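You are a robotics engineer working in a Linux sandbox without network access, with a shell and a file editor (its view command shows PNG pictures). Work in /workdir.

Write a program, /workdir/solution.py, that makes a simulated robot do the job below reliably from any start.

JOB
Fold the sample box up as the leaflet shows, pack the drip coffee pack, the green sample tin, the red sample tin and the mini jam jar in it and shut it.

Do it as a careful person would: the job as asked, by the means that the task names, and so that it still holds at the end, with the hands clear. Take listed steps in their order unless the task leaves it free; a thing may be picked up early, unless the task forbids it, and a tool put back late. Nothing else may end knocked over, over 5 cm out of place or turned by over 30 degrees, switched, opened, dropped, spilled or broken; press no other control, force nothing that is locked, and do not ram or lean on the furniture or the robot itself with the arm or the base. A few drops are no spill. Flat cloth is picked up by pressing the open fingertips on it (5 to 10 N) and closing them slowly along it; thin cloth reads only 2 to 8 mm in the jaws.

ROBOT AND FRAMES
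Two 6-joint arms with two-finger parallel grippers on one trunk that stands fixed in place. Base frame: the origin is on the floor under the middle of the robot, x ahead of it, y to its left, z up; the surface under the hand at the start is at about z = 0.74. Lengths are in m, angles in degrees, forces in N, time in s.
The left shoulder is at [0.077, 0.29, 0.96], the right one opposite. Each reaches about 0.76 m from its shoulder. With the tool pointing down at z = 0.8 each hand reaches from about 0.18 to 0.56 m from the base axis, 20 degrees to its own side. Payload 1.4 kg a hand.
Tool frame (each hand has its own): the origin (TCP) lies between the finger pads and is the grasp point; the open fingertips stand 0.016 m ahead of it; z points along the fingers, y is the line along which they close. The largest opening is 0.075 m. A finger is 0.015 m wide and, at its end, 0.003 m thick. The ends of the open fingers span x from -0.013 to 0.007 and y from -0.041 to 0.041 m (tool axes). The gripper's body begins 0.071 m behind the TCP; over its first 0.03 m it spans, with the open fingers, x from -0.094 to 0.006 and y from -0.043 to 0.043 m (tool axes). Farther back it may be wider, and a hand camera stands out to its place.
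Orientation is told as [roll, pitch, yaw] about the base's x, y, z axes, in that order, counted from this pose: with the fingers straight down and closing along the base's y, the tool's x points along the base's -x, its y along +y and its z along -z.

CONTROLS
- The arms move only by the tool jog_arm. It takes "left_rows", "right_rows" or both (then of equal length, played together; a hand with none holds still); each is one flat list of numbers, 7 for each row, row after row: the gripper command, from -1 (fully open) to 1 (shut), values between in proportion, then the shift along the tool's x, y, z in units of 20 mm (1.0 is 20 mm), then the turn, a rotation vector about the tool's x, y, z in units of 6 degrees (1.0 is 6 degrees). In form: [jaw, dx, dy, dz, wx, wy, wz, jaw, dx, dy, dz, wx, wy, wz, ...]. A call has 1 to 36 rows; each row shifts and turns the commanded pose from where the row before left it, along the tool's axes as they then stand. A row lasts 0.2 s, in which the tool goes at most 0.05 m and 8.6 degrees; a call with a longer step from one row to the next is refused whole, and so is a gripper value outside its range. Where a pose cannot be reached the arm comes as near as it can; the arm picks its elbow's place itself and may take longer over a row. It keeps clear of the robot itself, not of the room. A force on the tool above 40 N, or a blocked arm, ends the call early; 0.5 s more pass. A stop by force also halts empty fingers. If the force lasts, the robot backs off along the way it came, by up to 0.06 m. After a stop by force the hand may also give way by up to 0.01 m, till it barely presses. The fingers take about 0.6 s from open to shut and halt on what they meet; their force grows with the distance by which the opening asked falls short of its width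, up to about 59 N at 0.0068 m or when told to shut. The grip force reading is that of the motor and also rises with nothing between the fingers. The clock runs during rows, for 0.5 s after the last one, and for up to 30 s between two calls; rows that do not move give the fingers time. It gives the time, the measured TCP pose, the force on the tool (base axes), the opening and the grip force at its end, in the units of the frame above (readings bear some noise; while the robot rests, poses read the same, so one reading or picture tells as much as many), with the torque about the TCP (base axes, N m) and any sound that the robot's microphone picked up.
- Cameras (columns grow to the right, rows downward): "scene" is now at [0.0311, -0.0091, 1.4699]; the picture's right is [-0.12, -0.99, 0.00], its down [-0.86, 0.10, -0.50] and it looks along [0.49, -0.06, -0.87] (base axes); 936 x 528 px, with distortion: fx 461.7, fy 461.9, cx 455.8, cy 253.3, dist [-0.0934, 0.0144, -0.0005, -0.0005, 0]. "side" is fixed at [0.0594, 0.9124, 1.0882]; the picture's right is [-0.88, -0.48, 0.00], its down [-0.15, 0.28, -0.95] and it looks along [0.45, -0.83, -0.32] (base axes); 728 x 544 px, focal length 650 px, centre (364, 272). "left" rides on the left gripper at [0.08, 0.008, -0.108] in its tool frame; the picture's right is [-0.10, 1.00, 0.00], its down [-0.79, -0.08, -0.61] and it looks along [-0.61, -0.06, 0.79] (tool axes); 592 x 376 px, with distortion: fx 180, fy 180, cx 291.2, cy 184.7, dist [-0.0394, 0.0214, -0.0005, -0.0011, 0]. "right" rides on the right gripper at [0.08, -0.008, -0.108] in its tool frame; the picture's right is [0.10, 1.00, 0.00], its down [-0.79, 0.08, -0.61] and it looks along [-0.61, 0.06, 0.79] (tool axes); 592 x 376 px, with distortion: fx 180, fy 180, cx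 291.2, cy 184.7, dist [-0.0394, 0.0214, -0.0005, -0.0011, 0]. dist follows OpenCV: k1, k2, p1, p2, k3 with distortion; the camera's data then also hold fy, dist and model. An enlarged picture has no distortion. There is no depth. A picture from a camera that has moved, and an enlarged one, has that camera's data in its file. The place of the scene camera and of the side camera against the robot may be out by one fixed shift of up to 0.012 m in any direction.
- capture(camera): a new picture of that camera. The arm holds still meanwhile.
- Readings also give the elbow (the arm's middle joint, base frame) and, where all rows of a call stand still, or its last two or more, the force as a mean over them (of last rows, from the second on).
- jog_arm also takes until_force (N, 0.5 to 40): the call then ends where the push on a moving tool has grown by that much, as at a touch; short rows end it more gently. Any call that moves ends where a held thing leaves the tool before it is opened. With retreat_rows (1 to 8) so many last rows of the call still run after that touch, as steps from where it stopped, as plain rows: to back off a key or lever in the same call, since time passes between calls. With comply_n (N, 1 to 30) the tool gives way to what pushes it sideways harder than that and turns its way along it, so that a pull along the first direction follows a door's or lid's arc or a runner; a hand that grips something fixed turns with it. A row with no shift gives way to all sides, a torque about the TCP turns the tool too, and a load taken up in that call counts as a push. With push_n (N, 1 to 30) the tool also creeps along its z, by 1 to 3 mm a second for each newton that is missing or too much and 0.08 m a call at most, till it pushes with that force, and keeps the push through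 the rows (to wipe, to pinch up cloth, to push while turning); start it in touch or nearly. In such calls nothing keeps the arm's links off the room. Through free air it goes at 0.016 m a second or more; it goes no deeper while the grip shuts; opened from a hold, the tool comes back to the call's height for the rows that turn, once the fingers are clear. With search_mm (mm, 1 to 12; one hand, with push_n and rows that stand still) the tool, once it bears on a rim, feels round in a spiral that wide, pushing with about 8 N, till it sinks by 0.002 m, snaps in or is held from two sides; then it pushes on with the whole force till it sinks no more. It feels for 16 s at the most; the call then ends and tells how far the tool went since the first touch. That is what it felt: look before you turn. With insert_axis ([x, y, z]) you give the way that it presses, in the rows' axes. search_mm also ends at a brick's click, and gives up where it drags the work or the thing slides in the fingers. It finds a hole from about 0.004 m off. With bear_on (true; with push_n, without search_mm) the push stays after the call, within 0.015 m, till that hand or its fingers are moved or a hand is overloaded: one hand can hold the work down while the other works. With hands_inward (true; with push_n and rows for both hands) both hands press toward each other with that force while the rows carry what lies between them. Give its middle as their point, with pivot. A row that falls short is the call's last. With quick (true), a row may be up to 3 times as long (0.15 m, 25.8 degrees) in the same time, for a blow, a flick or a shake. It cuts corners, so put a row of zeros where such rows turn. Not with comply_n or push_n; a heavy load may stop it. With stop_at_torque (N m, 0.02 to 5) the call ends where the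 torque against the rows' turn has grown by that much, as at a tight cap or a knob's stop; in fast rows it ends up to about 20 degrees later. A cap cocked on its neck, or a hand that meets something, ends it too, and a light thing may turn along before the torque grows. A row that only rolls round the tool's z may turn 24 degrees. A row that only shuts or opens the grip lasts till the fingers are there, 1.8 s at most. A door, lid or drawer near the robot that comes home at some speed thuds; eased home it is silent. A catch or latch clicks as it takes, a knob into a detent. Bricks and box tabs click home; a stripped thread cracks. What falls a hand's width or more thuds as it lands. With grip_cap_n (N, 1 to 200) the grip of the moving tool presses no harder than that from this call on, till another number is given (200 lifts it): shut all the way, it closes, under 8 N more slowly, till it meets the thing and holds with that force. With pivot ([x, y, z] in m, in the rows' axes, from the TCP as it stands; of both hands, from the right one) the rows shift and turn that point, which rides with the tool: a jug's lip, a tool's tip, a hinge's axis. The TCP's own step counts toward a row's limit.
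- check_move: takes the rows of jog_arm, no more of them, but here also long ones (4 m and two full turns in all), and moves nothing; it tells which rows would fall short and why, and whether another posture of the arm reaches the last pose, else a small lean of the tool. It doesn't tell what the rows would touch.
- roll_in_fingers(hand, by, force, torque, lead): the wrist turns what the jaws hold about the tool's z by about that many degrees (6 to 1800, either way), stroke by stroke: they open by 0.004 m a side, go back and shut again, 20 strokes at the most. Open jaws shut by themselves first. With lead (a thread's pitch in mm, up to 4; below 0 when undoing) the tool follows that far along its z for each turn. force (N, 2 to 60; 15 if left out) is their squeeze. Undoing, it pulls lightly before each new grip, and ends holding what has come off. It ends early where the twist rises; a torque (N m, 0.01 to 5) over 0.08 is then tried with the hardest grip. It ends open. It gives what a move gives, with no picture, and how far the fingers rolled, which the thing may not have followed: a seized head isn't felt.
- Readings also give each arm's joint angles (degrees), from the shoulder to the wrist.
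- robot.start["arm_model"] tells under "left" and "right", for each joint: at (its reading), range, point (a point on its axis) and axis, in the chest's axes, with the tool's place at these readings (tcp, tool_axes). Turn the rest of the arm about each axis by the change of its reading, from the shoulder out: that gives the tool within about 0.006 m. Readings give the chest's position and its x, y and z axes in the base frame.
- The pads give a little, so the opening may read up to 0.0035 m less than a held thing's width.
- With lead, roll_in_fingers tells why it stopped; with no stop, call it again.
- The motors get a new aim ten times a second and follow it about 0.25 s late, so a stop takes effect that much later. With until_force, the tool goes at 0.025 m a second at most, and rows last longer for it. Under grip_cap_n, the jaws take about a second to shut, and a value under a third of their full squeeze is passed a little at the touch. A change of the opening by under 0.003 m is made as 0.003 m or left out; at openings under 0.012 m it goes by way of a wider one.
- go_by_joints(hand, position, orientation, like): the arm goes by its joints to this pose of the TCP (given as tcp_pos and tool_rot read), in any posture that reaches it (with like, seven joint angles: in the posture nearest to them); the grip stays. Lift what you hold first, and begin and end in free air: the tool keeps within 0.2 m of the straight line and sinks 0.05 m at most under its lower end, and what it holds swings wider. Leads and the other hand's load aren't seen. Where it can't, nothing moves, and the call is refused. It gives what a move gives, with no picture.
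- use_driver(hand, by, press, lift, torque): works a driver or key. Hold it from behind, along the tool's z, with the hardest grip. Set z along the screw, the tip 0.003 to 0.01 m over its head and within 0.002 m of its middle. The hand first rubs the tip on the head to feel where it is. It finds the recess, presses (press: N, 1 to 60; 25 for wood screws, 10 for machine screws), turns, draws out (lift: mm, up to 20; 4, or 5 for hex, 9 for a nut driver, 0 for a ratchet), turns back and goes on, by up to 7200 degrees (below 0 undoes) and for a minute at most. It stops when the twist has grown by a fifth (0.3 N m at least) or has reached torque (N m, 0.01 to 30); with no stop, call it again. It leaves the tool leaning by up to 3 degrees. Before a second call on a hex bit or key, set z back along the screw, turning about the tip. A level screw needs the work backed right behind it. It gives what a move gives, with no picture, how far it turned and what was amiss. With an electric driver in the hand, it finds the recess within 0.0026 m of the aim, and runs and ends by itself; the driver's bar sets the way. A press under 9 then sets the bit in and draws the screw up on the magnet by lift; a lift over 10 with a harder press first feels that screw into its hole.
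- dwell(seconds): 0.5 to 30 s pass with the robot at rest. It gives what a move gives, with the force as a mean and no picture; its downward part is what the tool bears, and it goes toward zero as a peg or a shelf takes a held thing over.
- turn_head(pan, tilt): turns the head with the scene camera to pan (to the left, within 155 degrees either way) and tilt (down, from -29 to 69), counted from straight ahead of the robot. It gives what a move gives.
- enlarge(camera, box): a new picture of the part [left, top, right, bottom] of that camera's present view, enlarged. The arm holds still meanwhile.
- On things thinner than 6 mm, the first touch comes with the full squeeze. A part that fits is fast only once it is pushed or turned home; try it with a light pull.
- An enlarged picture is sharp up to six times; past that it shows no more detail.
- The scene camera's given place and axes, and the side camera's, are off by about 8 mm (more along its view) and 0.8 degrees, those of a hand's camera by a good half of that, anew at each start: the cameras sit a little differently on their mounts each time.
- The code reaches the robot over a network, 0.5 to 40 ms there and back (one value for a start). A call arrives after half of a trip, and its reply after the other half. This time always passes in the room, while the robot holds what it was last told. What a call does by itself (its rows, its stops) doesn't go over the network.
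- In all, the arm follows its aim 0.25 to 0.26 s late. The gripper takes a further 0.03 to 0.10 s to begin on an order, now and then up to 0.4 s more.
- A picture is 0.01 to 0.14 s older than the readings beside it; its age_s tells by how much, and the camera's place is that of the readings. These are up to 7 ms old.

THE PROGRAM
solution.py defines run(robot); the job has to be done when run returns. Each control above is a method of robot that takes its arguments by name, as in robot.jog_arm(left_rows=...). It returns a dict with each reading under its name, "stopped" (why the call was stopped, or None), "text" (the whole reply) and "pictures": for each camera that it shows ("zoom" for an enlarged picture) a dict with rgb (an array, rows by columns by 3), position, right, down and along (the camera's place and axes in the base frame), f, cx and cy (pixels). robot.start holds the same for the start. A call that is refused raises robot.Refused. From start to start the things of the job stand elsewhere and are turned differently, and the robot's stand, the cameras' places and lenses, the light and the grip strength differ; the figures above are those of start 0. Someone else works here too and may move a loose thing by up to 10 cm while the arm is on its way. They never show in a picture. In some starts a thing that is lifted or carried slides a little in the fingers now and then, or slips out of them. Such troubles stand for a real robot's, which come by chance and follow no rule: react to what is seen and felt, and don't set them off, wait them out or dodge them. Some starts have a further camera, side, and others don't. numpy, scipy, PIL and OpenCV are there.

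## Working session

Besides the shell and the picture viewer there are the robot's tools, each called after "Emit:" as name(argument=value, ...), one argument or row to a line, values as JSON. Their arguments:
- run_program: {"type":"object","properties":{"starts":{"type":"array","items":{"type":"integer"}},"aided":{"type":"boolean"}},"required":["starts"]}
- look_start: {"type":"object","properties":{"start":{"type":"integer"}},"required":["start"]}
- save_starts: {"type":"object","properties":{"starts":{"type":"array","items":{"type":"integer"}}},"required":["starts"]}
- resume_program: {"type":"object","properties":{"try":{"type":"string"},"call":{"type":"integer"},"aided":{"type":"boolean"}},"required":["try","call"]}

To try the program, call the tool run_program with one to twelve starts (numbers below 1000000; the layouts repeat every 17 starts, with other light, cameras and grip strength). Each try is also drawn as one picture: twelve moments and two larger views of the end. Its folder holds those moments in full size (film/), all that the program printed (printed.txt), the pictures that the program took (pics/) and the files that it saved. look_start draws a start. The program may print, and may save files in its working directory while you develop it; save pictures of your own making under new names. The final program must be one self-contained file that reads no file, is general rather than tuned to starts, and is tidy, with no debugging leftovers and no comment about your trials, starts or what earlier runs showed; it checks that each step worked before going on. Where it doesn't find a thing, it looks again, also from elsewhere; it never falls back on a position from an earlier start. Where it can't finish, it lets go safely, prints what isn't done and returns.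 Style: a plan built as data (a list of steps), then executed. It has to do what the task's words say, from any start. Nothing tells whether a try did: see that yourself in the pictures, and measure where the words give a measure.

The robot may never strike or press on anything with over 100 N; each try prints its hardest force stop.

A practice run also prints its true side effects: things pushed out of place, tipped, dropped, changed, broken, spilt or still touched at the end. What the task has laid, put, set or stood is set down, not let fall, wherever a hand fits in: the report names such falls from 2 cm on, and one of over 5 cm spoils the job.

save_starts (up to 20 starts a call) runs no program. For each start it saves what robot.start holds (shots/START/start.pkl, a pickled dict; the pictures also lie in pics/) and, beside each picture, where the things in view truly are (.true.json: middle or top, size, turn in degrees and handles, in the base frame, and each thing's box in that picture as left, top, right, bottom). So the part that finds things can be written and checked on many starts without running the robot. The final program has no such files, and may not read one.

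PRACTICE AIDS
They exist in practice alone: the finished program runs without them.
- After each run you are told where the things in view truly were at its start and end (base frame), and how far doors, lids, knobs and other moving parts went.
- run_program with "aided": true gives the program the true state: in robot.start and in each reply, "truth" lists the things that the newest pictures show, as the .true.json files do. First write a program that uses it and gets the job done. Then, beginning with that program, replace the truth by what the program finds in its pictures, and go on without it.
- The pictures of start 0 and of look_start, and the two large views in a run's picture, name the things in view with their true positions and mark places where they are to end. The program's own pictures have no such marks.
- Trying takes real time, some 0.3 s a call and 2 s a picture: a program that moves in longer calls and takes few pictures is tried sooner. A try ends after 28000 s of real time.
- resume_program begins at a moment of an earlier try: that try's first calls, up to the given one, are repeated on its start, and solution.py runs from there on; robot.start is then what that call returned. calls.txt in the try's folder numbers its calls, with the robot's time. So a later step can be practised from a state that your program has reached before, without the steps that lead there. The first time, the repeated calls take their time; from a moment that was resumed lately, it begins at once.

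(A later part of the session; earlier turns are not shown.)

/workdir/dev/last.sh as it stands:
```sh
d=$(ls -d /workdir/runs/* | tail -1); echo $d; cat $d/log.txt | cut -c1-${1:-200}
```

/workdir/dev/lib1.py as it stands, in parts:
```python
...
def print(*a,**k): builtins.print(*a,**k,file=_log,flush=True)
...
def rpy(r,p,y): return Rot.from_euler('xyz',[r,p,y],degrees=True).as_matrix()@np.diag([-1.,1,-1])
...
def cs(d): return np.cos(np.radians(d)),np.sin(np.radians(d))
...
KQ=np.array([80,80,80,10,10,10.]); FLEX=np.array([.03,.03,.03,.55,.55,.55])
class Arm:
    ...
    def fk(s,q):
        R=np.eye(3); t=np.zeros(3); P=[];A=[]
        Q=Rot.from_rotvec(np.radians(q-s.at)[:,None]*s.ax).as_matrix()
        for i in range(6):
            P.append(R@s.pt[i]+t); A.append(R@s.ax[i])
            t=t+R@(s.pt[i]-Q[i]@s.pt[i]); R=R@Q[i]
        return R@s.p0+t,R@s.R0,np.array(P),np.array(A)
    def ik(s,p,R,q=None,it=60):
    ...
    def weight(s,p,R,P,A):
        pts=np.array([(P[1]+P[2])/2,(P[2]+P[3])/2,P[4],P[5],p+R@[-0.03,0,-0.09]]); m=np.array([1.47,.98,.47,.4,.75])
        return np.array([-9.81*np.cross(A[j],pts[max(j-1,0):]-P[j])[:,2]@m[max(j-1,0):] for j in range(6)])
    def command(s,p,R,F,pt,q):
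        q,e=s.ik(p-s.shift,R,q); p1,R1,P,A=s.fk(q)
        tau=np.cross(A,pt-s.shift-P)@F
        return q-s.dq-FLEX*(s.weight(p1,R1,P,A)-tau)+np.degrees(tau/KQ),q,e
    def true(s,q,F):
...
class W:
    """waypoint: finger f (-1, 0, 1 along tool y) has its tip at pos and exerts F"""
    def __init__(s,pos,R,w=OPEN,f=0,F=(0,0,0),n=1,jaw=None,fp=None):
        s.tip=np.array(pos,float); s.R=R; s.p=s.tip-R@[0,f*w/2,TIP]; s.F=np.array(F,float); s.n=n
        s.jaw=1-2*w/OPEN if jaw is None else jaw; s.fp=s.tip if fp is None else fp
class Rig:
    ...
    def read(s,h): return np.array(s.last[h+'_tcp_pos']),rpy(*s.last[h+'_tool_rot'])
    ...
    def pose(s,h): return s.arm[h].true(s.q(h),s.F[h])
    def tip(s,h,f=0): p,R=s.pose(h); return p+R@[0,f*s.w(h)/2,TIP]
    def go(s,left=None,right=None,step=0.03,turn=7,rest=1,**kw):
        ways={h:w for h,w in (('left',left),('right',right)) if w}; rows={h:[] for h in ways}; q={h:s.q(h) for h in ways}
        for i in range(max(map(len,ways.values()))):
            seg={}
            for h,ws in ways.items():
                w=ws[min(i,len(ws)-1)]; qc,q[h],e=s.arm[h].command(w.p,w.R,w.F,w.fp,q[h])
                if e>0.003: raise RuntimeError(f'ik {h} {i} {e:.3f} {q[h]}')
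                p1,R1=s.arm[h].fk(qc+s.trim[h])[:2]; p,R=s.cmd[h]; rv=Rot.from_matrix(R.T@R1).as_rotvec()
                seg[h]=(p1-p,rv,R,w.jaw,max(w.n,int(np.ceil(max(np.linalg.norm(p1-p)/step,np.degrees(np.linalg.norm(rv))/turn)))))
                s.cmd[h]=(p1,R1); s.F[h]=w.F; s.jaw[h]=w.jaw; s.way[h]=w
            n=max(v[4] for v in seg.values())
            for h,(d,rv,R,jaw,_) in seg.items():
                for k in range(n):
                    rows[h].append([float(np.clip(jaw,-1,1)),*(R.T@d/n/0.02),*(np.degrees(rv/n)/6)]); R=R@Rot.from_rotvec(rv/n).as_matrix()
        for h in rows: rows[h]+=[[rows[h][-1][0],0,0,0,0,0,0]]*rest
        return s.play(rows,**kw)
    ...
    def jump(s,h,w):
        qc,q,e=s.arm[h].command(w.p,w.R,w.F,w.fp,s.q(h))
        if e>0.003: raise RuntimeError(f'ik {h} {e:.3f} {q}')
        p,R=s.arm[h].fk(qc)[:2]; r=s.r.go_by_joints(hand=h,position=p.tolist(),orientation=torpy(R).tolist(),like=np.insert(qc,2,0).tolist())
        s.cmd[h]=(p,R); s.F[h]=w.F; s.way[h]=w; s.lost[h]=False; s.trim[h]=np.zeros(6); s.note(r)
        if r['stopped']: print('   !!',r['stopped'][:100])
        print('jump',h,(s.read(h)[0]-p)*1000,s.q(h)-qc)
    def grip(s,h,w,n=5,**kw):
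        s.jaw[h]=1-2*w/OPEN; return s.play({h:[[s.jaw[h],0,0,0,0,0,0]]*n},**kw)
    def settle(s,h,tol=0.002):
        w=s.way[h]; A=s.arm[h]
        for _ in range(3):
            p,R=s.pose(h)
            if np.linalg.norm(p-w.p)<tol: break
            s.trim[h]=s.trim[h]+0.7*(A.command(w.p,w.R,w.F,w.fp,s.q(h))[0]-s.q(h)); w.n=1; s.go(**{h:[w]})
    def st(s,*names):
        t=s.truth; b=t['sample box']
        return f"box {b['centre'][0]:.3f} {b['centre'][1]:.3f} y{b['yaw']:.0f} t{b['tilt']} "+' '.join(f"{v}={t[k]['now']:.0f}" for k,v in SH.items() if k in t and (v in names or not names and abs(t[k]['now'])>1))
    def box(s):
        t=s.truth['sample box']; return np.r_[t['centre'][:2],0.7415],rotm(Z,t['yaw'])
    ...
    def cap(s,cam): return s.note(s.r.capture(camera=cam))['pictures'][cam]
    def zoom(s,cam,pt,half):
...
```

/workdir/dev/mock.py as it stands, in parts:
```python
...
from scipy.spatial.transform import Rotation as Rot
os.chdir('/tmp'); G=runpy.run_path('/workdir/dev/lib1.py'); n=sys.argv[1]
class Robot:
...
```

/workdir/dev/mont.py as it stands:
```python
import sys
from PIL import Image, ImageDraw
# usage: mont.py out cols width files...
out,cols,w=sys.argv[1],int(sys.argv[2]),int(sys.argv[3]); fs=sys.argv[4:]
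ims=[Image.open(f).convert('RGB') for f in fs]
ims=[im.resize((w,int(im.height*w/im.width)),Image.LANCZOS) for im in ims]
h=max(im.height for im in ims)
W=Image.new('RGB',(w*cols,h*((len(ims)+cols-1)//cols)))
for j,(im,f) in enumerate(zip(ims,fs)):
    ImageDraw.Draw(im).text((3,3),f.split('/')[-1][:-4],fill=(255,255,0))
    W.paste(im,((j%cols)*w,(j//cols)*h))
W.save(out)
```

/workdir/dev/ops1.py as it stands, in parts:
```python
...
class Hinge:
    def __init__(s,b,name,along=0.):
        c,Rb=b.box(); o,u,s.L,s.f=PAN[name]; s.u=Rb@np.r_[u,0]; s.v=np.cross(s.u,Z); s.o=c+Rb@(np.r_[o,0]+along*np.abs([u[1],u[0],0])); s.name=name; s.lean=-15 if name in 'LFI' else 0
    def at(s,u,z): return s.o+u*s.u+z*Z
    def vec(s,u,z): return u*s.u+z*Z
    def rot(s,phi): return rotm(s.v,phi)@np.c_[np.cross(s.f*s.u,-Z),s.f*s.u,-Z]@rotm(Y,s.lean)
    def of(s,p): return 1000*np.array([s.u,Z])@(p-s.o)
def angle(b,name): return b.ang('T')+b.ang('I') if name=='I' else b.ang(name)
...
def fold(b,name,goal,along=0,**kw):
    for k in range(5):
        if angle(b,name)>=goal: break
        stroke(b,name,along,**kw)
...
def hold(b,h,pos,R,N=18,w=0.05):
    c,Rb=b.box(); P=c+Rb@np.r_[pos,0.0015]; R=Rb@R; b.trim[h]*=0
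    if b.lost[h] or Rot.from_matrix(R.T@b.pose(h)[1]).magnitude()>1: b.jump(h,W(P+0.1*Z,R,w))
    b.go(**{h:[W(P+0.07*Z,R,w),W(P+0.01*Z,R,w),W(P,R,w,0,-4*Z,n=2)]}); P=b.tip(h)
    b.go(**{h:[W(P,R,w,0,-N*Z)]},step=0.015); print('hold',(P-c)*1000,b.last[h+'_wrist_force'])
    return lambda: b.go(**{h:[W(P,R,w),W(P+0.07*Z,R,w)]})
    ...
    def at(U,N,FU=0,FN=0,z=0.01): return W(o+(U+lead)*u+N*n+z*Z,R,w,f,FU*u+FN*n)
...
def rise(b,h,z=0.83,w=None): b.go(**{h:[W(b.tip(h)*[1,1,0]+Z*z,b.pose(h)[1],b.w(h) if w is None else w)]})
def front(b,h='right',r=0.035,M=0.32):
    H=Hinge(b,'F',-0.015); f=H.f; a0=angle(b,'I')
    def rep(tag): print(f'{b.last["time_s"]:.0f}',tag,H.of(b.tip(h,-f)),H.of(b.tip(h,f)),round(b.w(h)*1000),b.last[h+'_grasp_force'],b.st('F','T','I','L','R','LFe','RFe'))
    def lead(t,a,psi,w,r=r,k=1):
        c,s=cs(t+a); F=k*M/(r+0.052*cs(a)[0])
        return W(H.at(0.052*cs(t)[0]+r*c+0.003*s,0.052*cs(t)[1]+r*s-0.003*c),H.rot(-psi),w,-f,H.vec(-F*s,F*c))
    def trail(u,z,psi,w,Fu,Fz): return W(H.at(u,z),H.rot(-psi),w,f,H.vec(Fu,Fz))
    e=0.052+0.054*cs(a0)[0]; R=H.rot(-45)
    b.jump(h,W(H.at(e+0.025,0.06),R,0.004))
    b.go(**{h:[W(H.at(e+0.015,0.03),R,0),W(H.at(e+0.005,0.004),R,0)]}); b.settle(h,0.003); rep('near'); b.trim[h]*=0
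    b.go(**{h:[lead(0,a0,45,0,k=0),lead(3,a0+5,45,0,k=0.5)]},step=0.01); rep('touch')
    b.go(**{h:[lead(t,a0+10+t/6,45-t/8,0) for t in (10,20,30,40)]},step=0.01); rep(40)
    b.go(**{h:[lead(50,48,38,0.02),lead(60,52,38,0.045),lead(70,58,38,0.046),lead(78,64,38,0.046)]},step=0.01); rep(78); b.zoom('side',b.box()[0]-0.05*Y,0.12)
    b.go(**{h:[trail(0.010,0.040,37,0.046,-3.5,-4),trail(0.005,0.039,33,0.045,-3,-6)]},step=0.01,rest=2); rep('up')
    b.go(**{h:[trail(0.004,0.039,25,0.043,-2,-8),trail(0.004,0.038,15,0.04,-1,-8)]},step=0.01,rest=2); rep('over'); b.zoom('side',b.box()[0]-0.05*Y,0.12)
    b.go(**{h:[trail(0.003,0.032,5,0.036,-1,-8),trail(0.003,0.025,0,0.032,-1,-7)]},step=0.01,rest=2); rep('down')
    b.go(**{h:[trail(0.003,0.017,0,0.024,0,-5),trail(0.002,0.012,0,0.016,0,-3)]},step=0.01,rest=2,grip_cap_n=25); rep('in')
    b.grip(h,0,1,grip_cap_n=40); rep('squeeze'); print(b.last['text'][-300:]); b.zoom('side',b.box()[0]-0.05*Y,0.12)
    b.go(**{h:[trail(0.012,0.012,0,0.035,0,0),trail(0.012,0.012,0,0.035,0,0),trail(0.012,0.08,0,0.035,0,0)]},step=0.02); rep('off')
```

```bash
cd /workdir; sh dev/last.sh 150 | head -70
```

```text
/workdir/runs/032_start12
resumed /workdir/runs/031_start12/rec.pkl (0.0, 0)
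jump left [-1.6 -1.7  0.5] [ 0.2 -0.1  0.   0.1 -0.2  0.1]
239 I press 17 [-14.4   4. ] [60.   1.9] 25 74.4 0.0 box 0.400 0.180 y1 t0 F=-0 T=-0 I=0
243 roll 37 68 [-9.9  4.8] [45.6 32.6] 20 62.0 6.6 box 0.400 0.178 y2 t0 F=-0 T=18 I=19
246 off [-11.   12.8] [63.6 18.1] 0 74.8 0.0 box 0.400 0.178 y2 t0 F=0 T=2 I=3
249 I press 17 [-15.2   4.7] [59.4  2.7] 26 74.6 0.0 box 0.400 0.178 y2 t0 F=-0 T=2 I=3
253 roll 43 67 [-10.3   5.1] [43.8 32.9] 18 60.8 7.0 box 0.400 0.176 y2 t0 F=-0 T=19 I=24
256 off [-11.2  13.3] [63.6 18.7] -1 75.0 0.1 box 0.400 0.176 y1 t0 F=0 T=4 I=6
box 0.400 0.176 y1 t0 L=72 R=73 LFe=83 RFe=86 LBe=87 RBe=87 T=4 I=6
jump left [-0.4 -0.4 -2. ] [ 0.1  0.4 -0.1 -0.   0.2  0.3]
hold [ 0.4 22.2  6.9] [1.2, -0.6, 21.2]
jump right [3.2 0.9 3.9] [ 0.1 -0.5 -0.5  0.4  0.3 -0.4]
265 near [111.8   4.5] [111.8   4.5] 0 41.7 box 0.399 0.177 y1 t0 L=72 R=73 LFe=83 RFe=86 F=0 T=4 I=6
267 touch [100.6   3.6] [100.6   3.6] 0 41.9 box 0.399 0.177 y1 t0 L=72 R=73 LFe=83 RFe=86 F=-0 T=5 I=7
270 40 [48.5 72.6] [48.5 72.6] 0 42.1 box 0.399 0.178 y1 t0 L=72 R=73 LFe=83 RFe=86 F=47 T=14 I=16
272 78 [-2.4 59.8] [34.2 33.9] 45 0.0 box 0.399 0.178 y1 t0 L=72 R=73 LFe=101 RFe=102 F=94 T=8 I=9
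274 up [-16.3  56.5] [22.2 33.7] 45 0.0 box 0.399 0.178 y1 t0 L=68 R=69 LFe=147 RFe=150 F=106 T=10 I=9
276 over [-20.3  56.1] [18.1 46.8] 40 0.1 box 0.399 0.178 y1 t0 L=64 R=64 LFe=151 RFe=151 F=109 T=11 I=9
278 down [-23.8  54.5] [ 8.  54.2] 32 0.1 box 0.399 0.178 y1 t0 L=59 R=59 LFe=154 RFe=154 F=113 T=13 I=9
279 in [-24.1  51.9] [-7.7 51.2] 16 0.0 box 0.399 0.178 y1 t0 L=54 R=54 LFe=156 RFe=156 F=117 T=10 I=9
280 squeeze [-26.2  52.5] [-26.2  52.5] 0 28.6 box 0.399 0.178 y1 t0 L=51 R=52 LFe=157 RFe=158 F=118 T=9 I=9
8.1, 53.1]
right_elbow: [0.2079, -0.1039, 1.0971]
right joints allow a turn about the tool's z of: [60.0, -40.0]
chest position: [-0.0003, -0.0001, 0.9601]
chest axes: [[1.0, 0.0, 0.0005], [0.0, 1.0, 0.0002], [-0.0005, -0.0002, 1.0]]
head pan, tilt: [-15.5, 59.6]
stops so far: 1, the hardest at 40 N
282 off [-16.6  76.9] [18.2 77.8] 35 0.1 box 0.399 0.178 y1 t0 L=56 R=57 LFe=110 RFe=110 F=100 T=7 I=9
box 0.400 0.198 y0 t0 L=63 R=65 LFe=93 RFe=93 LBe=87 RBe=86 F=87 T=7 I=9
```

```bash
cd /workdir; ls runs/032_start12/pics | grep png; python dev/mont.py m.png 2 640 $(ls runs/032_start12/pics/*zoom*.png | tail -4)
```

```text
161_zoom.png
163_left.png
181_side.png
187_side.png
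188_zoom.png
192_zoom.png
196_zoom.png
199_zoom.png
```

View /workdir/m.png

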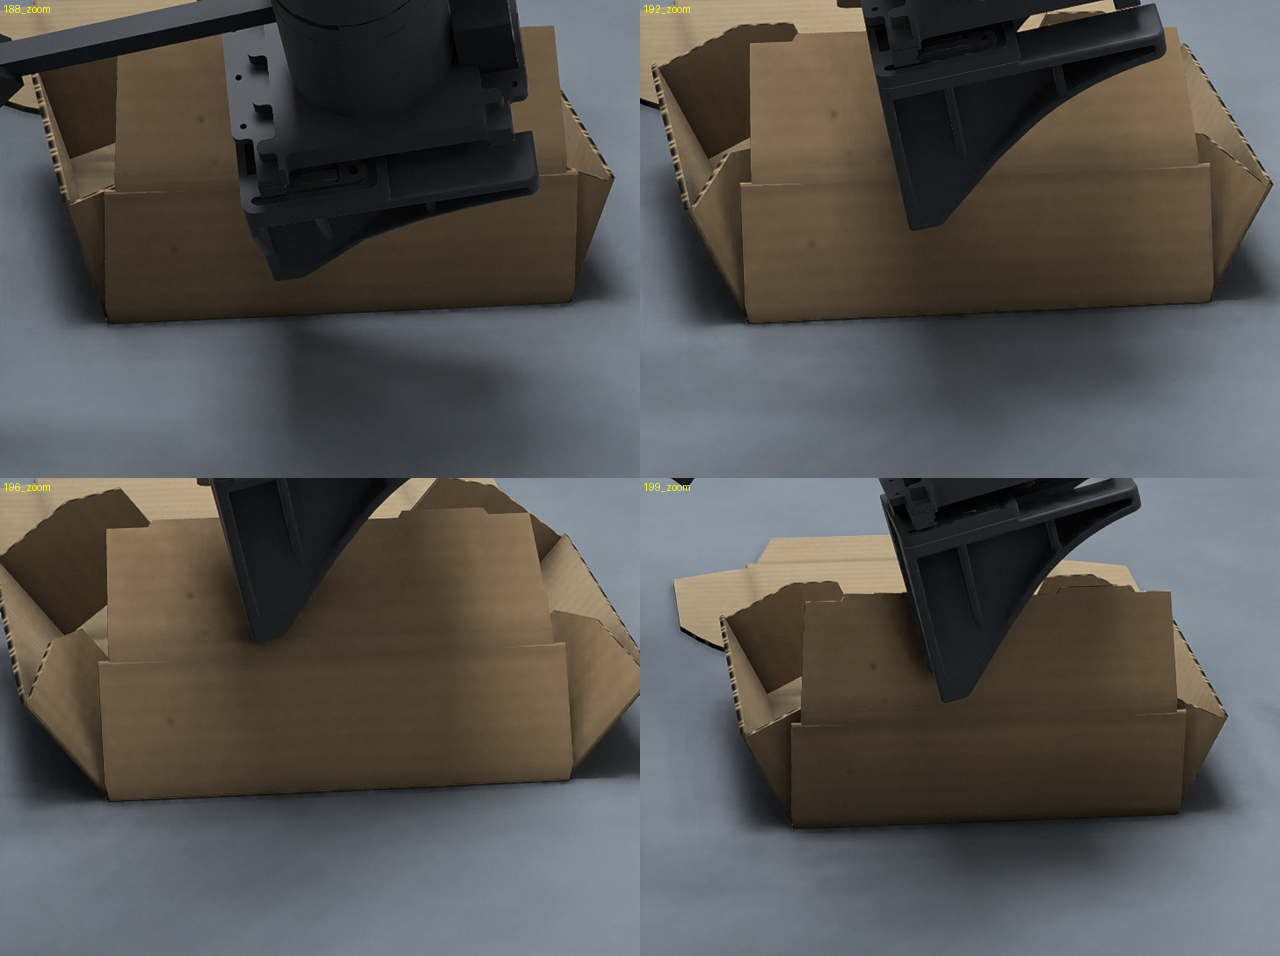

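```bash
cd /workdir; python - <<'E'
s=open('dev/lib1.py').read()
s=s.replace('''    def command(s,p,R,F,pt,q):
        q,e=s.ik(p-s.shift,R,q); p1,R1,P,A=s.fk(q)
        tau=np.cross(A,pt-s.shift-P)@F
        return q-s.dq-FLEX*(s.weight(p1,R1,P,A)-tau)+np.degrees(tau/KQ),q,e''','''    def command(s,p,R,F,pt,q,T=np.zeros(3)):
        q,e=s.ik(p-s.shift,R,q); p1,R1,P,A=s.fk(q)
        tau=np.cross(A,pt-s.shift-P)@F+A@T; s.qm=q-s.dq-FLEX*(s.weight(p1,R1,P,A)-tau)
        return s.qm+np.degrees(tau/KQ),q,e''')
s=s.replace("n=1,jaw=None,fp=None):\n","n=1,jaw=None,fp=None,T=(0,0,0)):\n        s.T=np.array(T,float)\n")
s=s.replace("s.arm[h].command(w.p,w.R,w.F,w.fp,q[h])","s.arm[h].command(w.p,w.R,w.F,w.fp,q[h],w.T)")
s=s.replace('''    def st(s,*names):''','''    def track(s,h,ws,gain=0.7,rep=None,**kw):
        A=s.arm[h]
        for w in ws:
            ok=s.go(**{h:[w]},rest=0,step=0.02,**kw)
            if rep: rep(w)
            if not ok: return False
            s.trim[h]=np.clip(s.trim[h]+gain*(A.qm-s.q(h)),-np.array([4,4,4,15,15,8]),[4,4,4,15,15,8])
        return True
    def st(s,*names):''')
open('dev/lib1.py','w').write(s)
s=open('dev/ops1.py').read()
s=s[:s.index('def front(')]+'''def front(b,h='right',k=0.005):
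    H=Hinge(b,'F',-0.015); f=H.f; a0=angle(b,'I'); V=lambda d:np.array(cs(d)); cr=lambda a,b:a[0]*b[1]-a[1]*b[0]
    def rep(w=None): print(f'{b.last["time_s"]:.0f}',getattr(w,'tag',w),H.of(b.tip(h,-f)),H.of(b.tip(h,-f))-H.of(b.way[h].tip),round(b.w(h)*1000),b.last[h+'_grasp_force'],b.st('F','T','I','L','R','LFe','RFe')[4:],b.trim[h])
    def pt(t,a,r,psi,w=None,g=1):
        top=0.0504*V(t); mid=top+0.0033*V(t+a/2); P=top+0.0066*V(t+a/2)+r*V(t+a)-0.003*V(t+a+90)
        MF=g*k*(0.43*t+5.7); MT=g*k*(0.215*a+5.7); T=0
        if w is None:
            F=MT/(r+0.003)*V(t+a+90); c,s=cs(psi); Fh=(MF-cr(P,F))/0.032; w=(0.0025/cs(t)[1]+(P[1]*cs(t)[0]/cs(t)[1]-P[0]))/(c+s*cs(t)[0]/cs(t)[1])
            F2=Fh*V(t+90); T=cr(w*np.array([c,-s]),F2); F=F+F2
        else: F=np.linalg.solve([[-P[1],P[0]],[-(P-mid)[1],(P-mid)[0]]],[MF,MT]) if a>45 else MF/np.linalg.norm(P)*V(np.degrees(np.arctan2(P[1],P[0]))+90)
        x=W(H.at(*P),H.rot(-psi),w,-f,H.vec(*F),T=T*H.v); x.tag=f'{t},{a:.0f} {F}'; return x
    e=0.052+0.054*cs(a0)[0]; R=H.rot(-48)
    b.jump(h,W(H.at(e+0.025,0.06),R,0.004))
    b.go(**{h:[W(H.at(e+0.015,0.03),R,0),W(H.at(e+0.005,0.004),R,0)]}); b.settle(h,0.003); rep('near'); b.trim[h]*=0
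    b.go(**{h:[W(H.at(0.097,0.003),R,0)]},step=0.01); rep('touch')
    b.track(h,[pt(*v) for v in [(4,a0+2,0.04,48,0,0.6),(12,15,0.039,48,0),(22,19,0.037,47,0),(35,26,0.034,45,0),(47,36,0.032,43,0),(58,47,0.032,41,0),(68,58,0.032,39,0),(75,70,0.032,37,0.01),(79,85,0.032,34,0.035)]],rep=rep)
    b.zoom('side',b.box()[0]-0.05*Y,0.12)
    b.track(h,[pt(t,a,0.032,psi) for t,a,psi in [(80,100,29),(80,115,21),(81,130,12),(83,145,7),(86,160,4),(88,170,2)]],rep=rep,grip_cap_n=30)
    b.zoom('side',b.box()[0]-0.05*Y,0.12)
    b.grip(h,0,1,grip_cap_n=40); rep('squeeze'); print([l for l in b.last['text'].split('\\n') if 'click' in l or 'sound' in l]); b.zoom('side',b.box()[0]-0.05*Y,0.12)
    P=b.tip(h); R=b.pose(h)[1]; b.trim[h]*=0
    b.go(**{h:[W(P,R,0.035,n=3),W(P+0.07*Z,R,0.035)]},step=0.02); rep('off')
'''
open('dev/ops1.py','w').write(s)
E
cat > /tmp/body.py <<'E'
def run(robot):
    b=Rig(robot,'/workdir/runs/021_start12/cal.pkl'); c,Rb=b.box()
    front(b); rise(b,'left'); b.zoom('side',b.box()[0],0.15); print(b.st())
E
cat dev/lib1.py dev/ops1.py /tmp/body.py > solution.py; python dev/mock.py 12 0.4 0.18; sed -n 138,146p runs/032_start12/calls.txt
```

```text
ok 19.499999999999996
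138 249.3 s jog_arm
139 253.3 s jog_arm
140 256.2 s jog_arm
141 257.6 s jog_arm
142 259.0 s go_by_joints
143 261.2 s jog_arm
144 262.8 s jog_arm
145 262.8 s capture
146 264.0 s go_by_joints
```

Emit:
resume_program(
  try="032_start12",
  call=145,
  aided=true,
)

```text
start 12: the program ran to its end; ended at 287 s after 26 calls; force stops 0; side effects: none; picture: runs/033_start12/film.png
truly, at the start (base frame, m): sample box middle [0.353, 0.104, 0.741], turned 1.0 degrees; drip coffee pack middle [0.291, -0.306, 0.754], turned -16.0 degrees; sample box inside top [0.353, 0.105, 0.743], turned 1.0 degrees; sample tin middle [0.35, -0.15, 0.754], turned 6.0 degrees; sample tin middle [0.428, -0.322, 0.754], turned -27.0 degrees; mini jam jar middle [0.236, -0.138, 0.757], turned -81.0 degrees; sample box left front ear middle [0.244, -0.004, 0.741], turned to -0.0 degrees (shut 90.0, open 0.0); sample box left side middle [0.242, 0.101, 0.741], turned to 0.0 degrees (shut 90.0, open 0.0); sample box front wall middle [0.356, -0.001, 0.741], turned to -0.0 degrees (shut 90.0, open 0.0); sample box wall top middle [0.356, -0.029, 0.741], turned to -0.0 degrees (shut 90.0, open 0.0); sample box inner wall middle [0.357, -0.057, 0.741], turned to -0.0 degrees (shut 90.0, open 0.0); sample box left back ear middle [0.24, 0.205, 0.741], turned to 0.0 degrees (shut 90.0, open 0.0); sample box back wall middle [0.351, 0.208, 0.741], turned to -0.0 degrees (shut 90.0, open 0.0); sample box right front ear middle [0.467, 0.001, 0.741], turned to -0.0 degrees (shut 90.0, open 0.0); sample box right side middle [0.465, 0.106, 0.741], turned to 0.0 degrees (shut 90.0, open 0.0); sample box right back ear middle [0.463, 0.21, 0.741], turned to 0.0 degrees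 (shut 90.0, open 0.0)
truly, at the end (base frame, m): sample box middle [0.395, 0.18, 0.742], turned 1.0 degrees; drip coffee pack middle [0.291, -0.306, 0.754], turned -16.0 degrees; sample box inside top [0.395, 0.182, 0.743], turned 1.0 degrees; sample tin middle [0.35, -0.15, 0.754], turned 6.0 degrees; sample tin middle [0.428, -0.322, 0.754], turned -27.0 degrees; mini jam jar middle [0.236, -0.138, 0.757], turned -81.0 degrees; sample box inner wall middle [0.397, 0.077, 0.816], turned to 8.7 degrees (shut 90.0, open 0.0); sample box right back ear middle [0.461, 0.259, 0.774], turned to 86.6 degrees (shut 90.0, open 0.0); sample box wall top middle [0.397, 0.075, 0.788], turned to 26.3 degrees (shut 90.0, open 0.0); sample box left back ear middle [0.325, 0.256, 0.774], turned to 86.7 degrees (shut 90.0, open 0.0); sample box left front ear middle [0.329, 0.102, 0.775], turned to 86.8 degrees (shut 90.0, open 0.0); sample box right side middle [0.489, 0.182, 0.765], turned to 70.9 degrees (shut 90.0, open 0.0); sample box front wall middle [0.396, 0.088, 0.763], turned to 59.0 degrees (shut 90.0, open 0.0); sample box back wall middle [0.393, 0.285, 0.742], turned to 0.0 degrees (shut 90.0, open 0.0); sample box left side middle [0.3, 0.178, 0.765], turned to 70.6 degrees (shut 90.0, open 0.0); sample box right front ear middle [0.463, 0.104, 0.775], turned to 86.3 degrees (shut 90.0, open 0.0)
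truly, parts that move: sample box left front ear turns from 90 (shut) to 0 (open) degrees: -0 at the start, -0 to 147.9 on the way, 86.8 at the end; sample box left side turns from 90 (shut) to 0 (open) degrees: 0 at the start, 0 to 72.2 on the way, 70.6 at the end; sample box front wall turns from 90 (shut) to 0 (open) degrees: -0 at the start, -0 to 104.5 on the way, 59 at the end; sample box wall top turns from 90 (shut) to 0 (open) degrees: -0 at the start, -0.1 to 50.8 on the way, 26.3 at the end; sample box inner wall turns from 90 (shut) to 0 (open) degrees: -0 at the start, -0 to 24.4 on the way, 8.7 at the end; sample box left back ear turns from 90 (shut) to 0 (open) degrees: 0 at the start, 0 to 86.9 on the way, 86.7 at the end; sample box back wall turns from 90 (shut) to 0 (open) degrees: -0 at the start, -0 to -0 on the way, 0 at the end; sample box right front ear turns from 90 (shut) to 0 (open) degrees: -0 at the start, -0 to 147.7 on the way, 86.3 at the end
```

```bash
cd /workdir; sh dev/last.sh 190 | head -70; python dev/mont.py m.png 2 560 $(ls runs/033_start12/pics/*zoom*.png | tail -4)
```

```text
/workdir/runs/033_start12
resumed /workdir/runs/032_start12/rec.pkl (0.0, 17)
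jump right [3.3 0.9 4.1] [ 0.  -0.5 -0.4  0.3  0.1 -0.3]
266 near [112.3   5.2] [2.  1.2] 0 45.1 0.399 0.177 y1 t0 L=72 R=73 LFe=83 RFe=86 F=0 T=4 I=6 [0. 0. 0. 0. 0. 0.]
267 touch [100.7   1.9] [ 3.7 -1.1] 0 45.1 0.399 0.177 y1 t0 L=72 R=73 LFe=83 RFe=86 F=-0 T=4 I=6 [0. 0. 0. 0. 0. 0.]
268 4,12 [-0.   0.2] [100.2   7.1] [ 4.1 -5.4] 0 44.4 0.399 0.177 y1 t0 L=72 R=73 LFe=83 RFe=86 F=1 T=6 I=7 [0. 0. 0. 0. 0. 0.]
269 12,15 [-0.2  0.5] [95.6 24.8] [ 4.  -2.9] 0 44.7 0.399 0.177 y1 t0 L=72 R=73 LFe=83 RFe=86 F=7 T=10 I=12 [ 0.2 -0.4 -0.2  0.2 -0.1  0.3]
270 22,19 [-0.4  0.7] [85.9 42.7] [ 3.7 -1.6] 0 44.6 0.399 0.177 y1 t0 L=72 R=73 LFe=83 RFe=86 F=13 T=15 I=17 [ 0.5 -0.5 -0.3 -0.2 -0.3  0.4]
270 35,26 [-0.8  0.8] [64.5 63.7] [-0.3  1.6] 0 44.9 0.399 0.177 y1 t0 L=72 R=73 LFe=83 RFe=86 F=31 T=16 I=19 [ 0.8 -0.4 -0.7 -0.1 -0.4  0.4]
271 47,36 [-1.3  0.8] [37.4 80.8] [-6.6  6.5] 0 44.8 0.399 0.177 y1 t0 L=72 R=73 LFe=83 RFe=86 F=56 T=13 I=15 [ 0.7 -0.2 -0.9  0.  -0.4  0.4]
272 58,47 [-2.1 -0.9] [18.  86.2] [-4.3  5.3] 0 45.4 0.399 0.177 y1 t0 L=72 R=73 LFe=83 RFe=86 F=69 T=13 I=15 [ 0.5 -0.1 -0.6  0.5  0.4  0.2]
273 68,58 [-2.2 -1.4] [ 4.4 76.3] [ 2.7 -4.6] 0 45.1 0.399 0.177 y1 t0 L=72 R=73 LFe=87 RFe=87 F=82 T=11 I=13 [ 0.2  0.3 -0.7  1.1  0.4  0.2]
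274 75,70 [-2.1 -2.1] [-14.   77.1] [-0.3  1.4] 10 0.0 0.399 0.177 y1 t0 L=72 R=73 LFe=106 RFe=106 F=95 T=12 I=13 [ 0.1  0.2 -0.8  0.5  0.2  0.2]
275 79,85 [-1.9 -2.9] [-25.3  72.2] [-1.5  5.4] 35 0.9 0.399 0.177 y1 t0 L=71 R=72 LFe=119 RFe=121 F=98 T=22 I=21 [ 0.   0.3 -0.5 -0.2  0.3  0.3]
276 80,100 [-2.9 -3.4] [-35.2  63.5] [-7.7  5.8] 42 0.1 0.399 0.177 y1 t0 L=69 R=71 LFe=135 RFe=140 F=102 T=38 I=21 [ 0.1  0.6 -0.3 -0.7  1.   0.1]
277 80,115 [-3.1 -3.4] [-38.   60.6] [-10.2  11.9] 39 0.3 0.399 0.177 y1 t0 L=69 R=70 LFe=140 RFe=143 F=103 T=43 I=22 [-0.   0.8 -0.5  0.6  2.3 -0.2]
278 81,130 [-3.4 -3.2] [-38.3  58.9] [-11.7  19.3] 35 0.0 0.399 0.177 y1 t0 L=70 R=69 LFe=142 RFe=143 F=104 T=44 I=22 [-0.3  1.3 -0.1  0.7  3.2 -0.3]
279 83,145 [-3.7 -2.6] [-37.7  57.4] [-14.1  26.4] 30 0.0 0.399 0.177 y1 t0 L=69 R=70 LFe=146 RFe=146 F=104 T=45 I=22 [-0.6  2.4  0.6  0.4  4.5 -0.5]
281 86,160 [-4.  -1.7] [-36.8  55.6] [-18.1  31.8] 22 3.8 0.399 0.177 y1 t0 L=70 R=70 LFe=147 RFe=147 F=104 T=48 I=19 [-0.9  3.9  1.5 -0.1  5.5 -0.5]
282 88,170 [-4.1 -0.9] [-35.1  55.3] [-20.7  34.8] 18 2.4 0.399 0.177 y1 t0 L=70 R=71 LFe=148 RFe=148 F=104 T=49 I=18 [-1.4  4.   2.4 -0.3  6.5 -0.5]
283 squeeze [-31.1  54.6] [-16.7  34.1] 0 7.0 0.399 0.177 y1 t0 L=71 R=71 LFe=148 RFe=147 F=104 T=51 I=17 [-1.9  4.   2.6  0.4  7.8 -0.5]
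[]
285 off [-47.8 125.5] [-16.7   0.9] 35 0.1 0.399 0.177 y1 t0 L=71 R=71 LFe=87 RFe=86 F=59 T=26 I=9 [-0.  0.  0.  0.  0. -0.]
box 0.395 0.180 y1 t0 L=71 R=71 LFe=87 RFe=86 LBe=87 RBe=87 F=59 T=26 I=9
```

View /workdir/m.png

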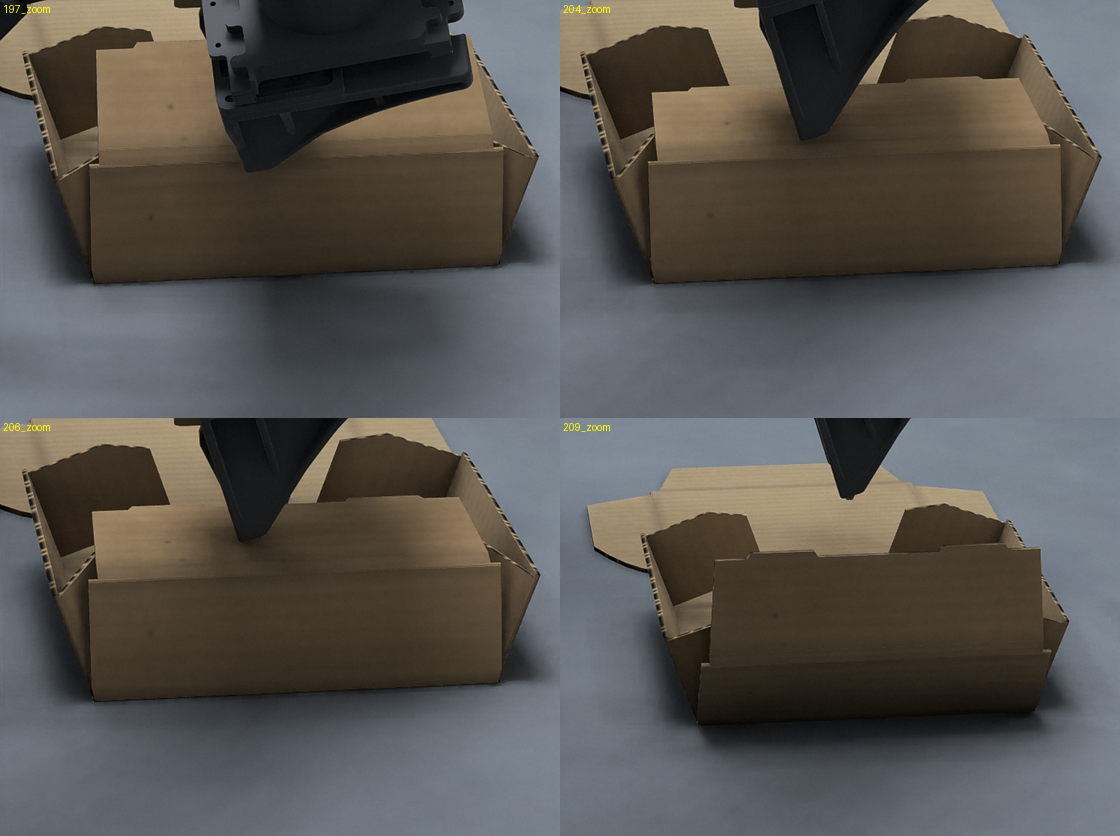

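```bash
cd /workdir; python - <<'E'
s=open('dev/ops1.py').read()
s=s.replace("s.lean=-15 if name in 'LFI' else 0","s.lean={'L':-15,'F':-15,'I':-11}.get(name,0)")
open('dev/ops1.py','w').write(s)
E
cat > /tmp/body.py <<'E'
def run(robot):
    b=Rig(robot,'/workdir/runs/021_start12/cal.pkl'); c,Rb=b.box()
    fold(b,'I',62,-0.013,hold=4); print(b.st()); rise(b,'left',0.84); b.zoom('side',b.box()[0],0.15)
E
cat dev/lib1.py dev/ops1.py /tmp/body.py > solution.py; python dev/mock.py 12 0.4 0.18
```

```text
ok 63.5
```

Emit:
resume_program(
  try="032_start12",
  call=140,
  aided=true,
)

```text
start 12: the program ran to its end; ended at 295 s after 20 calls; force stops 0; side effects: none; picture: runs/034_start12/film.png
truly, at the start (base frame, m): sample box middle [0.353, 0.104, 0.741], turned 1.0 degrees; drip coffee pack middle [0.291, -0.306, 0.754], turned -16.0 degrees; sample box inside top [0.353, 0.105, 0.743], turned 1.0 degrees; sample tin middle [0.35, -0.15, 0.754], turned 6.0 degrees; sample tin middle [0.428, -0.322, 0.754], turned -27.0 degrees; mini jam jar middle [0.236, -0.138, 0.757], turned -81.0 degrees; sample box left front ear middle [0.244, -0.004, 0.741], turned to -0.0 degrees (shut 90.0, open 0.0); sample box left side middle [0.242, 0.101, 0.741], turned to 0.0 degrees (shut 90.0, open 0.0); sample box front wall middle [0.356, -0.001, 0.741], turned to -0.0 degrees (shut 90.0, open 0.0); sample box wall top middle [0.356, -0.029, 0.741], turned to -0.0 degrees (shut 90.0, open 0.0); sample box inner wall middle [0.357, -0.057, 0.741], turned to -0.0 degrees (shut 90.0, open 0.0); sample box left back ear middle [0.24, 0.205, 0.741], turned to 0.0 degrees (shut 90.0, open 0.0); sample box back wall middle [0.351, 0.208, 0.741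], turned to -0.0 degrees (shut 90.0, open 0.0); sample box right front ear middle [0.467, 0.001, 0.741], turned to -0.0 degrees (shut 90.0, open 0.0); sample box right side middle [0.465, 0.106, 0.741], turned to 0.0 degrees (shut 90.0, open 0.0); sample box right back ear middle [0.463, 0.21, 0.741], turned to 0.0 degrees (shut 90.0, open 0.0)
truly, at the end (base frame, m): sample box middle [0.399, 0.178, 0.742], turned 1.0 degrees; drip coffee pack middle [0.291, -0.306, 0.754], turned -16.0 degrees; sample box inside top [0.399, 0.18, 0.743], turned 1.0 degrees; sample tin middle [0.35, -0.15, 0.754], turned 6.0 degrees; sample tin middle [0.428, -0.322, 0.754], turned -27.0 degrees; mini jam jar middle [0.236, -0.138, 0.757], turned -81.0 degrees; sample box inner wall middle [0.402, 0.038, 0.767], turned to 73.7 degrees (shut 90.0, open 0.0); sample box left front ear middle [0.334, 0.098, 0.774], turned to 83.3 degrees (shut 90.0, open 0.0); sample box wall top middle [0.402, 0.046, 0.742], turned to 6.9 degrees (shut 90.0, open 0.0); sample box front wall middle [0.401, 0.074, 0.741], turned to 0.0 degrees (shut 90.0, open 0.0); sample box right front ear middle [0.467, 0.102, 0.774], turned to 86.0 degrees (shut 90.0, open 0.0); sample box left side middle [0.305, 0.176, 0.765], turned to 72.2 degrees (shut 90.0, open 0.0); sample box right side middle [0.493, 0.18, 0.766], turned to 72.8 degrees (shut 90.0, open 0.0); sample box left back ear middle [0.33, 0.254, 0.774], turned to 86.6 degrees (shut 90.0, open 0.0); sample box right back ear middle [0.464, 0.257, 0.774], turned to 86.5 degrees (shut 90.0, open 0.0); sample box back wall middle [0.397, 0.283, 0.742], turned to -0.0 degrees (shut 90.0, open 0.0)
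truly, parts that move: sample box left front ear turns from 90 (shut) to 0 (open) degrees: -0 at the start, -0 to 83.6 on the way, 83.3 at the end; sample box left side turns from 90 (shut) to 0 (open) degrees: 0 at the start, 0 to 72.2 on the way, 72.2 at the end; sample box front wall turns from 90 (shut) to 0 (open) degrees: -0 at the start, -0 to -0 on the way, 0 at the end; sample box wall top turns from 90 (shut) to 0 (open) degrees: -0 at the start, -0.1 to 18.6 on the way, 6.9 at the end; sample box inner wall turns from 90 (shut) to 0 (open) degrees: -0 at the start, -0 to 122 on the way, 73.7 at the end; sample box left back ear turns from 90 (shut) to 0 (open) degrees: 0 at the start, 0 to 86.9 on the way, 86.6 at the end; sample box back wall turns from 90 (shut) to 0 (open) degrees: -0 at the start, -0 to -0 on the way, -0 at the end; sample box right front ear turns from 90 (shut) to 0 (open) degrees: -0 at the start, -0 to 86.3 on the way, 86 at the end
```

```bash
cd /workdir; sh dev/last.sh 150 | head -70
```

```text
/workdir/runs/034_start12
resumed /workdir/runs/032_start12/rec.pkl (0.0, 13)
jump left [0.7 0.3 1.6] [-0.1 -0.4  0.2 -0.  -0.   0.2]
261 I press 17 [-16.9   3.8] [58.1  3.6] 25 75.0 0.1 box 0.400 0.176 y1 t0 F=-0 T=4 I=6
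264 roll 62 64 [-15.6   5. ] [29.3 42. ] 22 58.2 4.6 box 0.400 0.177 y1 t0 F=-0 T=18 I=48
267 off [-17.7  11.3] [57.1 16.6] 0 75.0 0.0 box 0.399 0.177 y1 t0 F=0 T=5 I=20
271 I press 22 [-19.7   4. ] [55.3  4.9] 25 75.0 0.1 box 0.399 0.177 y1 t0 F=-0 T=5 I=20
275 roll 81 57 [-20.4   4.9] [16.9 34.8] 22 47.8 0.0 box 0.399 0.177 y1 t0 F=-0 T=16 I=78
278 off [-21.2  12.4] [53.6 17.7] 0 75.0 0.0 box 0.399 0.177 y1 t0 F=0 T=6 I=37
280 I press 29 [-26.6   3.9] [48.   9.4] 25 74.8 0.0 box 0.399 0.177 y1 t0 F=-0 T=6 I=37
284 roll 108 42 [-26.1   4.6] [ 1.  26.4] 22 34.8 0.1 box 0.399 0.177 y1 t0 F=-0 T=18 I=100
   !! stopped in row 7 (left hand): the held thing left the tool; the commanded pose is now the measured o
286 close 19 [-17.8  11.4] [-8.  20.2] 2 13.2 0.7 box 0.399 0.177 y1 t0 F=0 T=10 I=122
291 held [-18.6  10.7] [-8.7 19.5] 2 13.2 1.1 box 0.399 0.177 y1 t0 F=-0 T=10 I=122
294 off [-27.4   9.7] [47.6 11. ] 1 75.0 0.1 box 0.399 0.178 y1 t0 F=0 T=7 I=74
box 0.399 0.178 y1 t0 L=72 R=73 LFe=83 RFe=86 LBe=87 RBe=86 T=7 I=74
```

```bash
cd /workdir; python - <<'E'
s=open('dev/ops1.py').read()
s=s[:s.index('def front(')]+'''def front(b,h='right',M=0.2):
    H=Hinge(b,'F',-0.015); f=H.f; a0=angle(b,'I'); V=lambda d:np.array(cs(d)); cr=lambda a,b:a[0]*b[1]-a[1]*b[0]
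    def rep(w=None): print(f'{b.last["time_s"]:.0f}',getattr(w,'tag',w),H.of(b.tip(h,-f)),H.of(b.tip(h,-f))-H.of(b.way[h].tip),round(b.w(h)*1000),b.last[h+'_grasp_force'],b.st('F','T','I','L','R','LFe','RFe')[4:],b.trim[h])
    def pt(t,a,psi,w=None,r=0.032):
        top=0.0504*V(t); mid=top+0.0033*V(t+a/2); P=top+0.0066*V(t+a/2)+r*V(t+a)-0.003*V(t+a+90)
        MF=M*min(1,t/20); MT=M*np.clip((a-a0)/45,0,1); T=0
        if w is None:
            F=MT/(r+0.003)*V(t+a+90); c,s=cs(psi); Fh=(MF-cr(P,F))/0.032; w=(0.0025/cs(t)[1]+(P[1]*cs(t)[0]/cs(t)[1]-P[0]))/(c+s*cs(t)[0]/cs(t)[1])
            F2=Fh*V(t+90); T=cr(w*np.array([c,-s]),F2); F=F+F2
        else: F=np.linalg.solve([[-P[1],P[0]],[-(P-mid)[1],(P-mid)[0]]],[MF,MT])
        x=W(H.at(*P),H.rot(-psi),w,-f,H.vec(*F),T=T*H.v); x.tag=f'{t},{a:.0f} {F}'; return x
    w=pt(0,a0,45,0); b.jump(h,W(w.tip+H.vec(0.04,0.04),w.R,0.004))
    b.go(**{h:[W(w.tip+H.vec(0.012,0),w.R,0)]}); b.settle(h,0.003); rep('near'); b.trim[h]*=0
    b.track(h,[pt(*v) for v in [(0,a0+10,45,0),(0,a0+25,45,0),(8,108,45,0),(20,108,45,0),(33,106,43,0),(46,104,41,0),(58,102,38,0.015),(69,102,35,0.04)]],rep=rep)
    b.zoom('side',b.box()[0]-0.05*Y,0.12)
    b.track(h,[pt(*v) for v in [(77,106,29),(80,117,21),(81,130,12),(83,145,7),(86,160,4),(88,170,2)]],rep=rep,grip_cap_n=30)
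    b.zoom('side',b.box()[0]-0.05*Y,0.12)
    b.grip(h,0,1,grip_cap_n=40); rep('squeeze'); print([l for l in b.last['text'].split('\\n') if 'click' in l or 'sound' in l]); b.zoom('side',b.box()[0]-0.05*Y,0.12)
'''
open('dev/ops1.py','w').write(s)
E
cat > /tmp/body.py <<'E'
def run(robot):
    b=Rig(robot,'/workdir/runs/021_start12/cal.pkl'); c,Rb=b.box()
    up=hold(b,'left',(0,0.022),rpy(0,-38,-90),w=0.0,N=22); b.cap('side')
    front(b); print(b.st())
E
cat dev/lib1.py dev/ops1.py /tmp/body.py > solution.py; tail -2 runs/034_start12/calls.txt
```

```text
159 295.2 s capture
160 295.3 s enlarge
```

Emit:
resume_program(
  try="034_start12",
  call=160,
  aided=true,
)

```text
start 12: the program ran to its end; ended at 319 s after 26 calls; force stops 0; side effects: sb box is still touched; picture: runs/035_start12/film.png
truly, at the start (base frame, m): sample box middle [0.353, 0.104, 0.741], turned 1.0 degrees; drip coffee pack middle [0.291, -0.306, 0.754], turned -16.0 degrees; sample box inside top [0.353, 0.105, 0.743], turned 1.0 degrees; sample tin middle [0.35, -0.15, 0.754], turned 6.0 degrees; sample tin middle [0.428, -0.322, 0.754], turned -27.0 degrees; mini jam jar middle [0.236, -0.138, 0.757], turned -81.0 degrees; sample box left front ear middle [0.244, -0.004, 0.741], turned to -0.0 degrees (shut 90.0, open 0.0); sample box left side middle [0.242, 0.101, 0.741], turned to 0.0 degrees (shut 90.0, open 0.0); sample box front wall middle [0.356, -0.001, 0.741], turned to -0.0 degrees (shut 90.0, open 0.0); sample box wall top middle [0.356, -0.029, 0.741], turned to -0.0 degrees (shut 90.0, open 0.0); sample box inner wall middle [0.357, -0.057, 0.741], turned to -0.0 degrees (shut 90.0, open 0.0); sample box left back ear middle [0.24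, 0.205, 0.741], turned to 0.0 degrees (shut 90.0, open 0.0); sample box back wall middle [0.351, 0.208, 0.741], turned to -0.0 degrees (shut 90.0, open 0.0); sample box right front ear middle [0.467, 0.001, 0.741], turned to -0.0 degrees (shut 90.0, open 0.0); sample box right side middle [0.465, 0.106, 0.741], turned to 0.0 degrees (shut 90.0, open 0.0); sample box right back ear middle [0.463, 0.21, 0.741], turned to 0.0 degrees (shut 90.0, open 0.0)
truly, at the end (base frame, m): sample box middle [0.398, 0.179, 0.741], turned 1.0 degrees; drip coffee pack middle [0.291, -0.306, 0.754], turned -16.0 degrees; sample box inside top [0.398, 0.181, 0.743], turned 1.0 degrees; sample tin middle [0.35, -0.15, 0.754], turned 6.0 degrees; sample tin middle [0.428, -0.322, 0.754], turned -27.0 degrees; mini jam jar middle [0.236, -0.138, 0.757], turned -81.0 degrees; sample box left front ear middle [0.333, 0.098, 0.774], turned to 83.3 degrees (shut 90.0, open 0.0); sample box front wall middle [0.4, 0.075, 0.742], turned to 0.2 degrees (shut 90.0, open 0.0); sample box back wall middle [0.396, 0.283, 0.741], turned to 0.0 degrees (shut 90.0, open 0.0); sample box inner wall middle [0.401, 0.039, 0.767], turned to 73.7 degrees (shut 90.0, open 0.0); sample box wall top middle [0.401, 0.046, 0.742], turned to 6.4 degrees (shut 90.0, open 0.0); sample box right back ear middle [0.463, 0.258, 0.774], turned to 86.5 degrees (shut 90.0, open 0.0); sample box right front ear middle [0.466, 0.102, 0.774], turned to 86.0 degrees (shut 90.0, open 0.0); sample box left back ear middle [0.329, 0.255, 0.774], turned to 86.6 degrees (shut 90.0, open 0.0); sample box right side middle [0.492, 0.181, 0.766], turned to 72.8 degrees (shut 90.0, open 0.0); sample box left side middle [0.304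, 0.177, 0.765], turned to 72.2 degrees (shut 90.0, open 0.0)
truly, parts that move: sample box left front ear turns from 90 (shut) to 0 (open) degrees: -0 at the start, -0 to 83.4 on the way, 83.3 at the end; sample box left side turns from 90 (shut) to 0 (open) degrees: 0 at the start, 0 to 72.2 on the way, 72.2 at the end; sample box front wall turns from 90 (shut) to 0 (open) degrees: -0 at the start, -0 to 5.4 on the way, 0.2 at the end; sample box wall top turns from 90 (shut) to 0 (open) degrees: -0 at the start, -0 to 18.3 on the way, 6.4 at the end; sample box inner wall turns from 90 (shut) to 0 (open) degrees: -0 at the start, -0 to 122 on the way, 73.7 at the end; sample box left back ear turns from 90 (shut) to 0 (open) degrees: 0 at the start, 0 to 86.7 on the way, 86.6 at the end; sample box back wall turns from 90 (shut) to 0 (open) degrees: -0 at the start, -0 to -0 on the way, 0 at the end; sample box right front ear turns from 90 (shut) to 0 (open) degrees: -0 at the start, -0 to 86.1 on the way, 86 at the end
```

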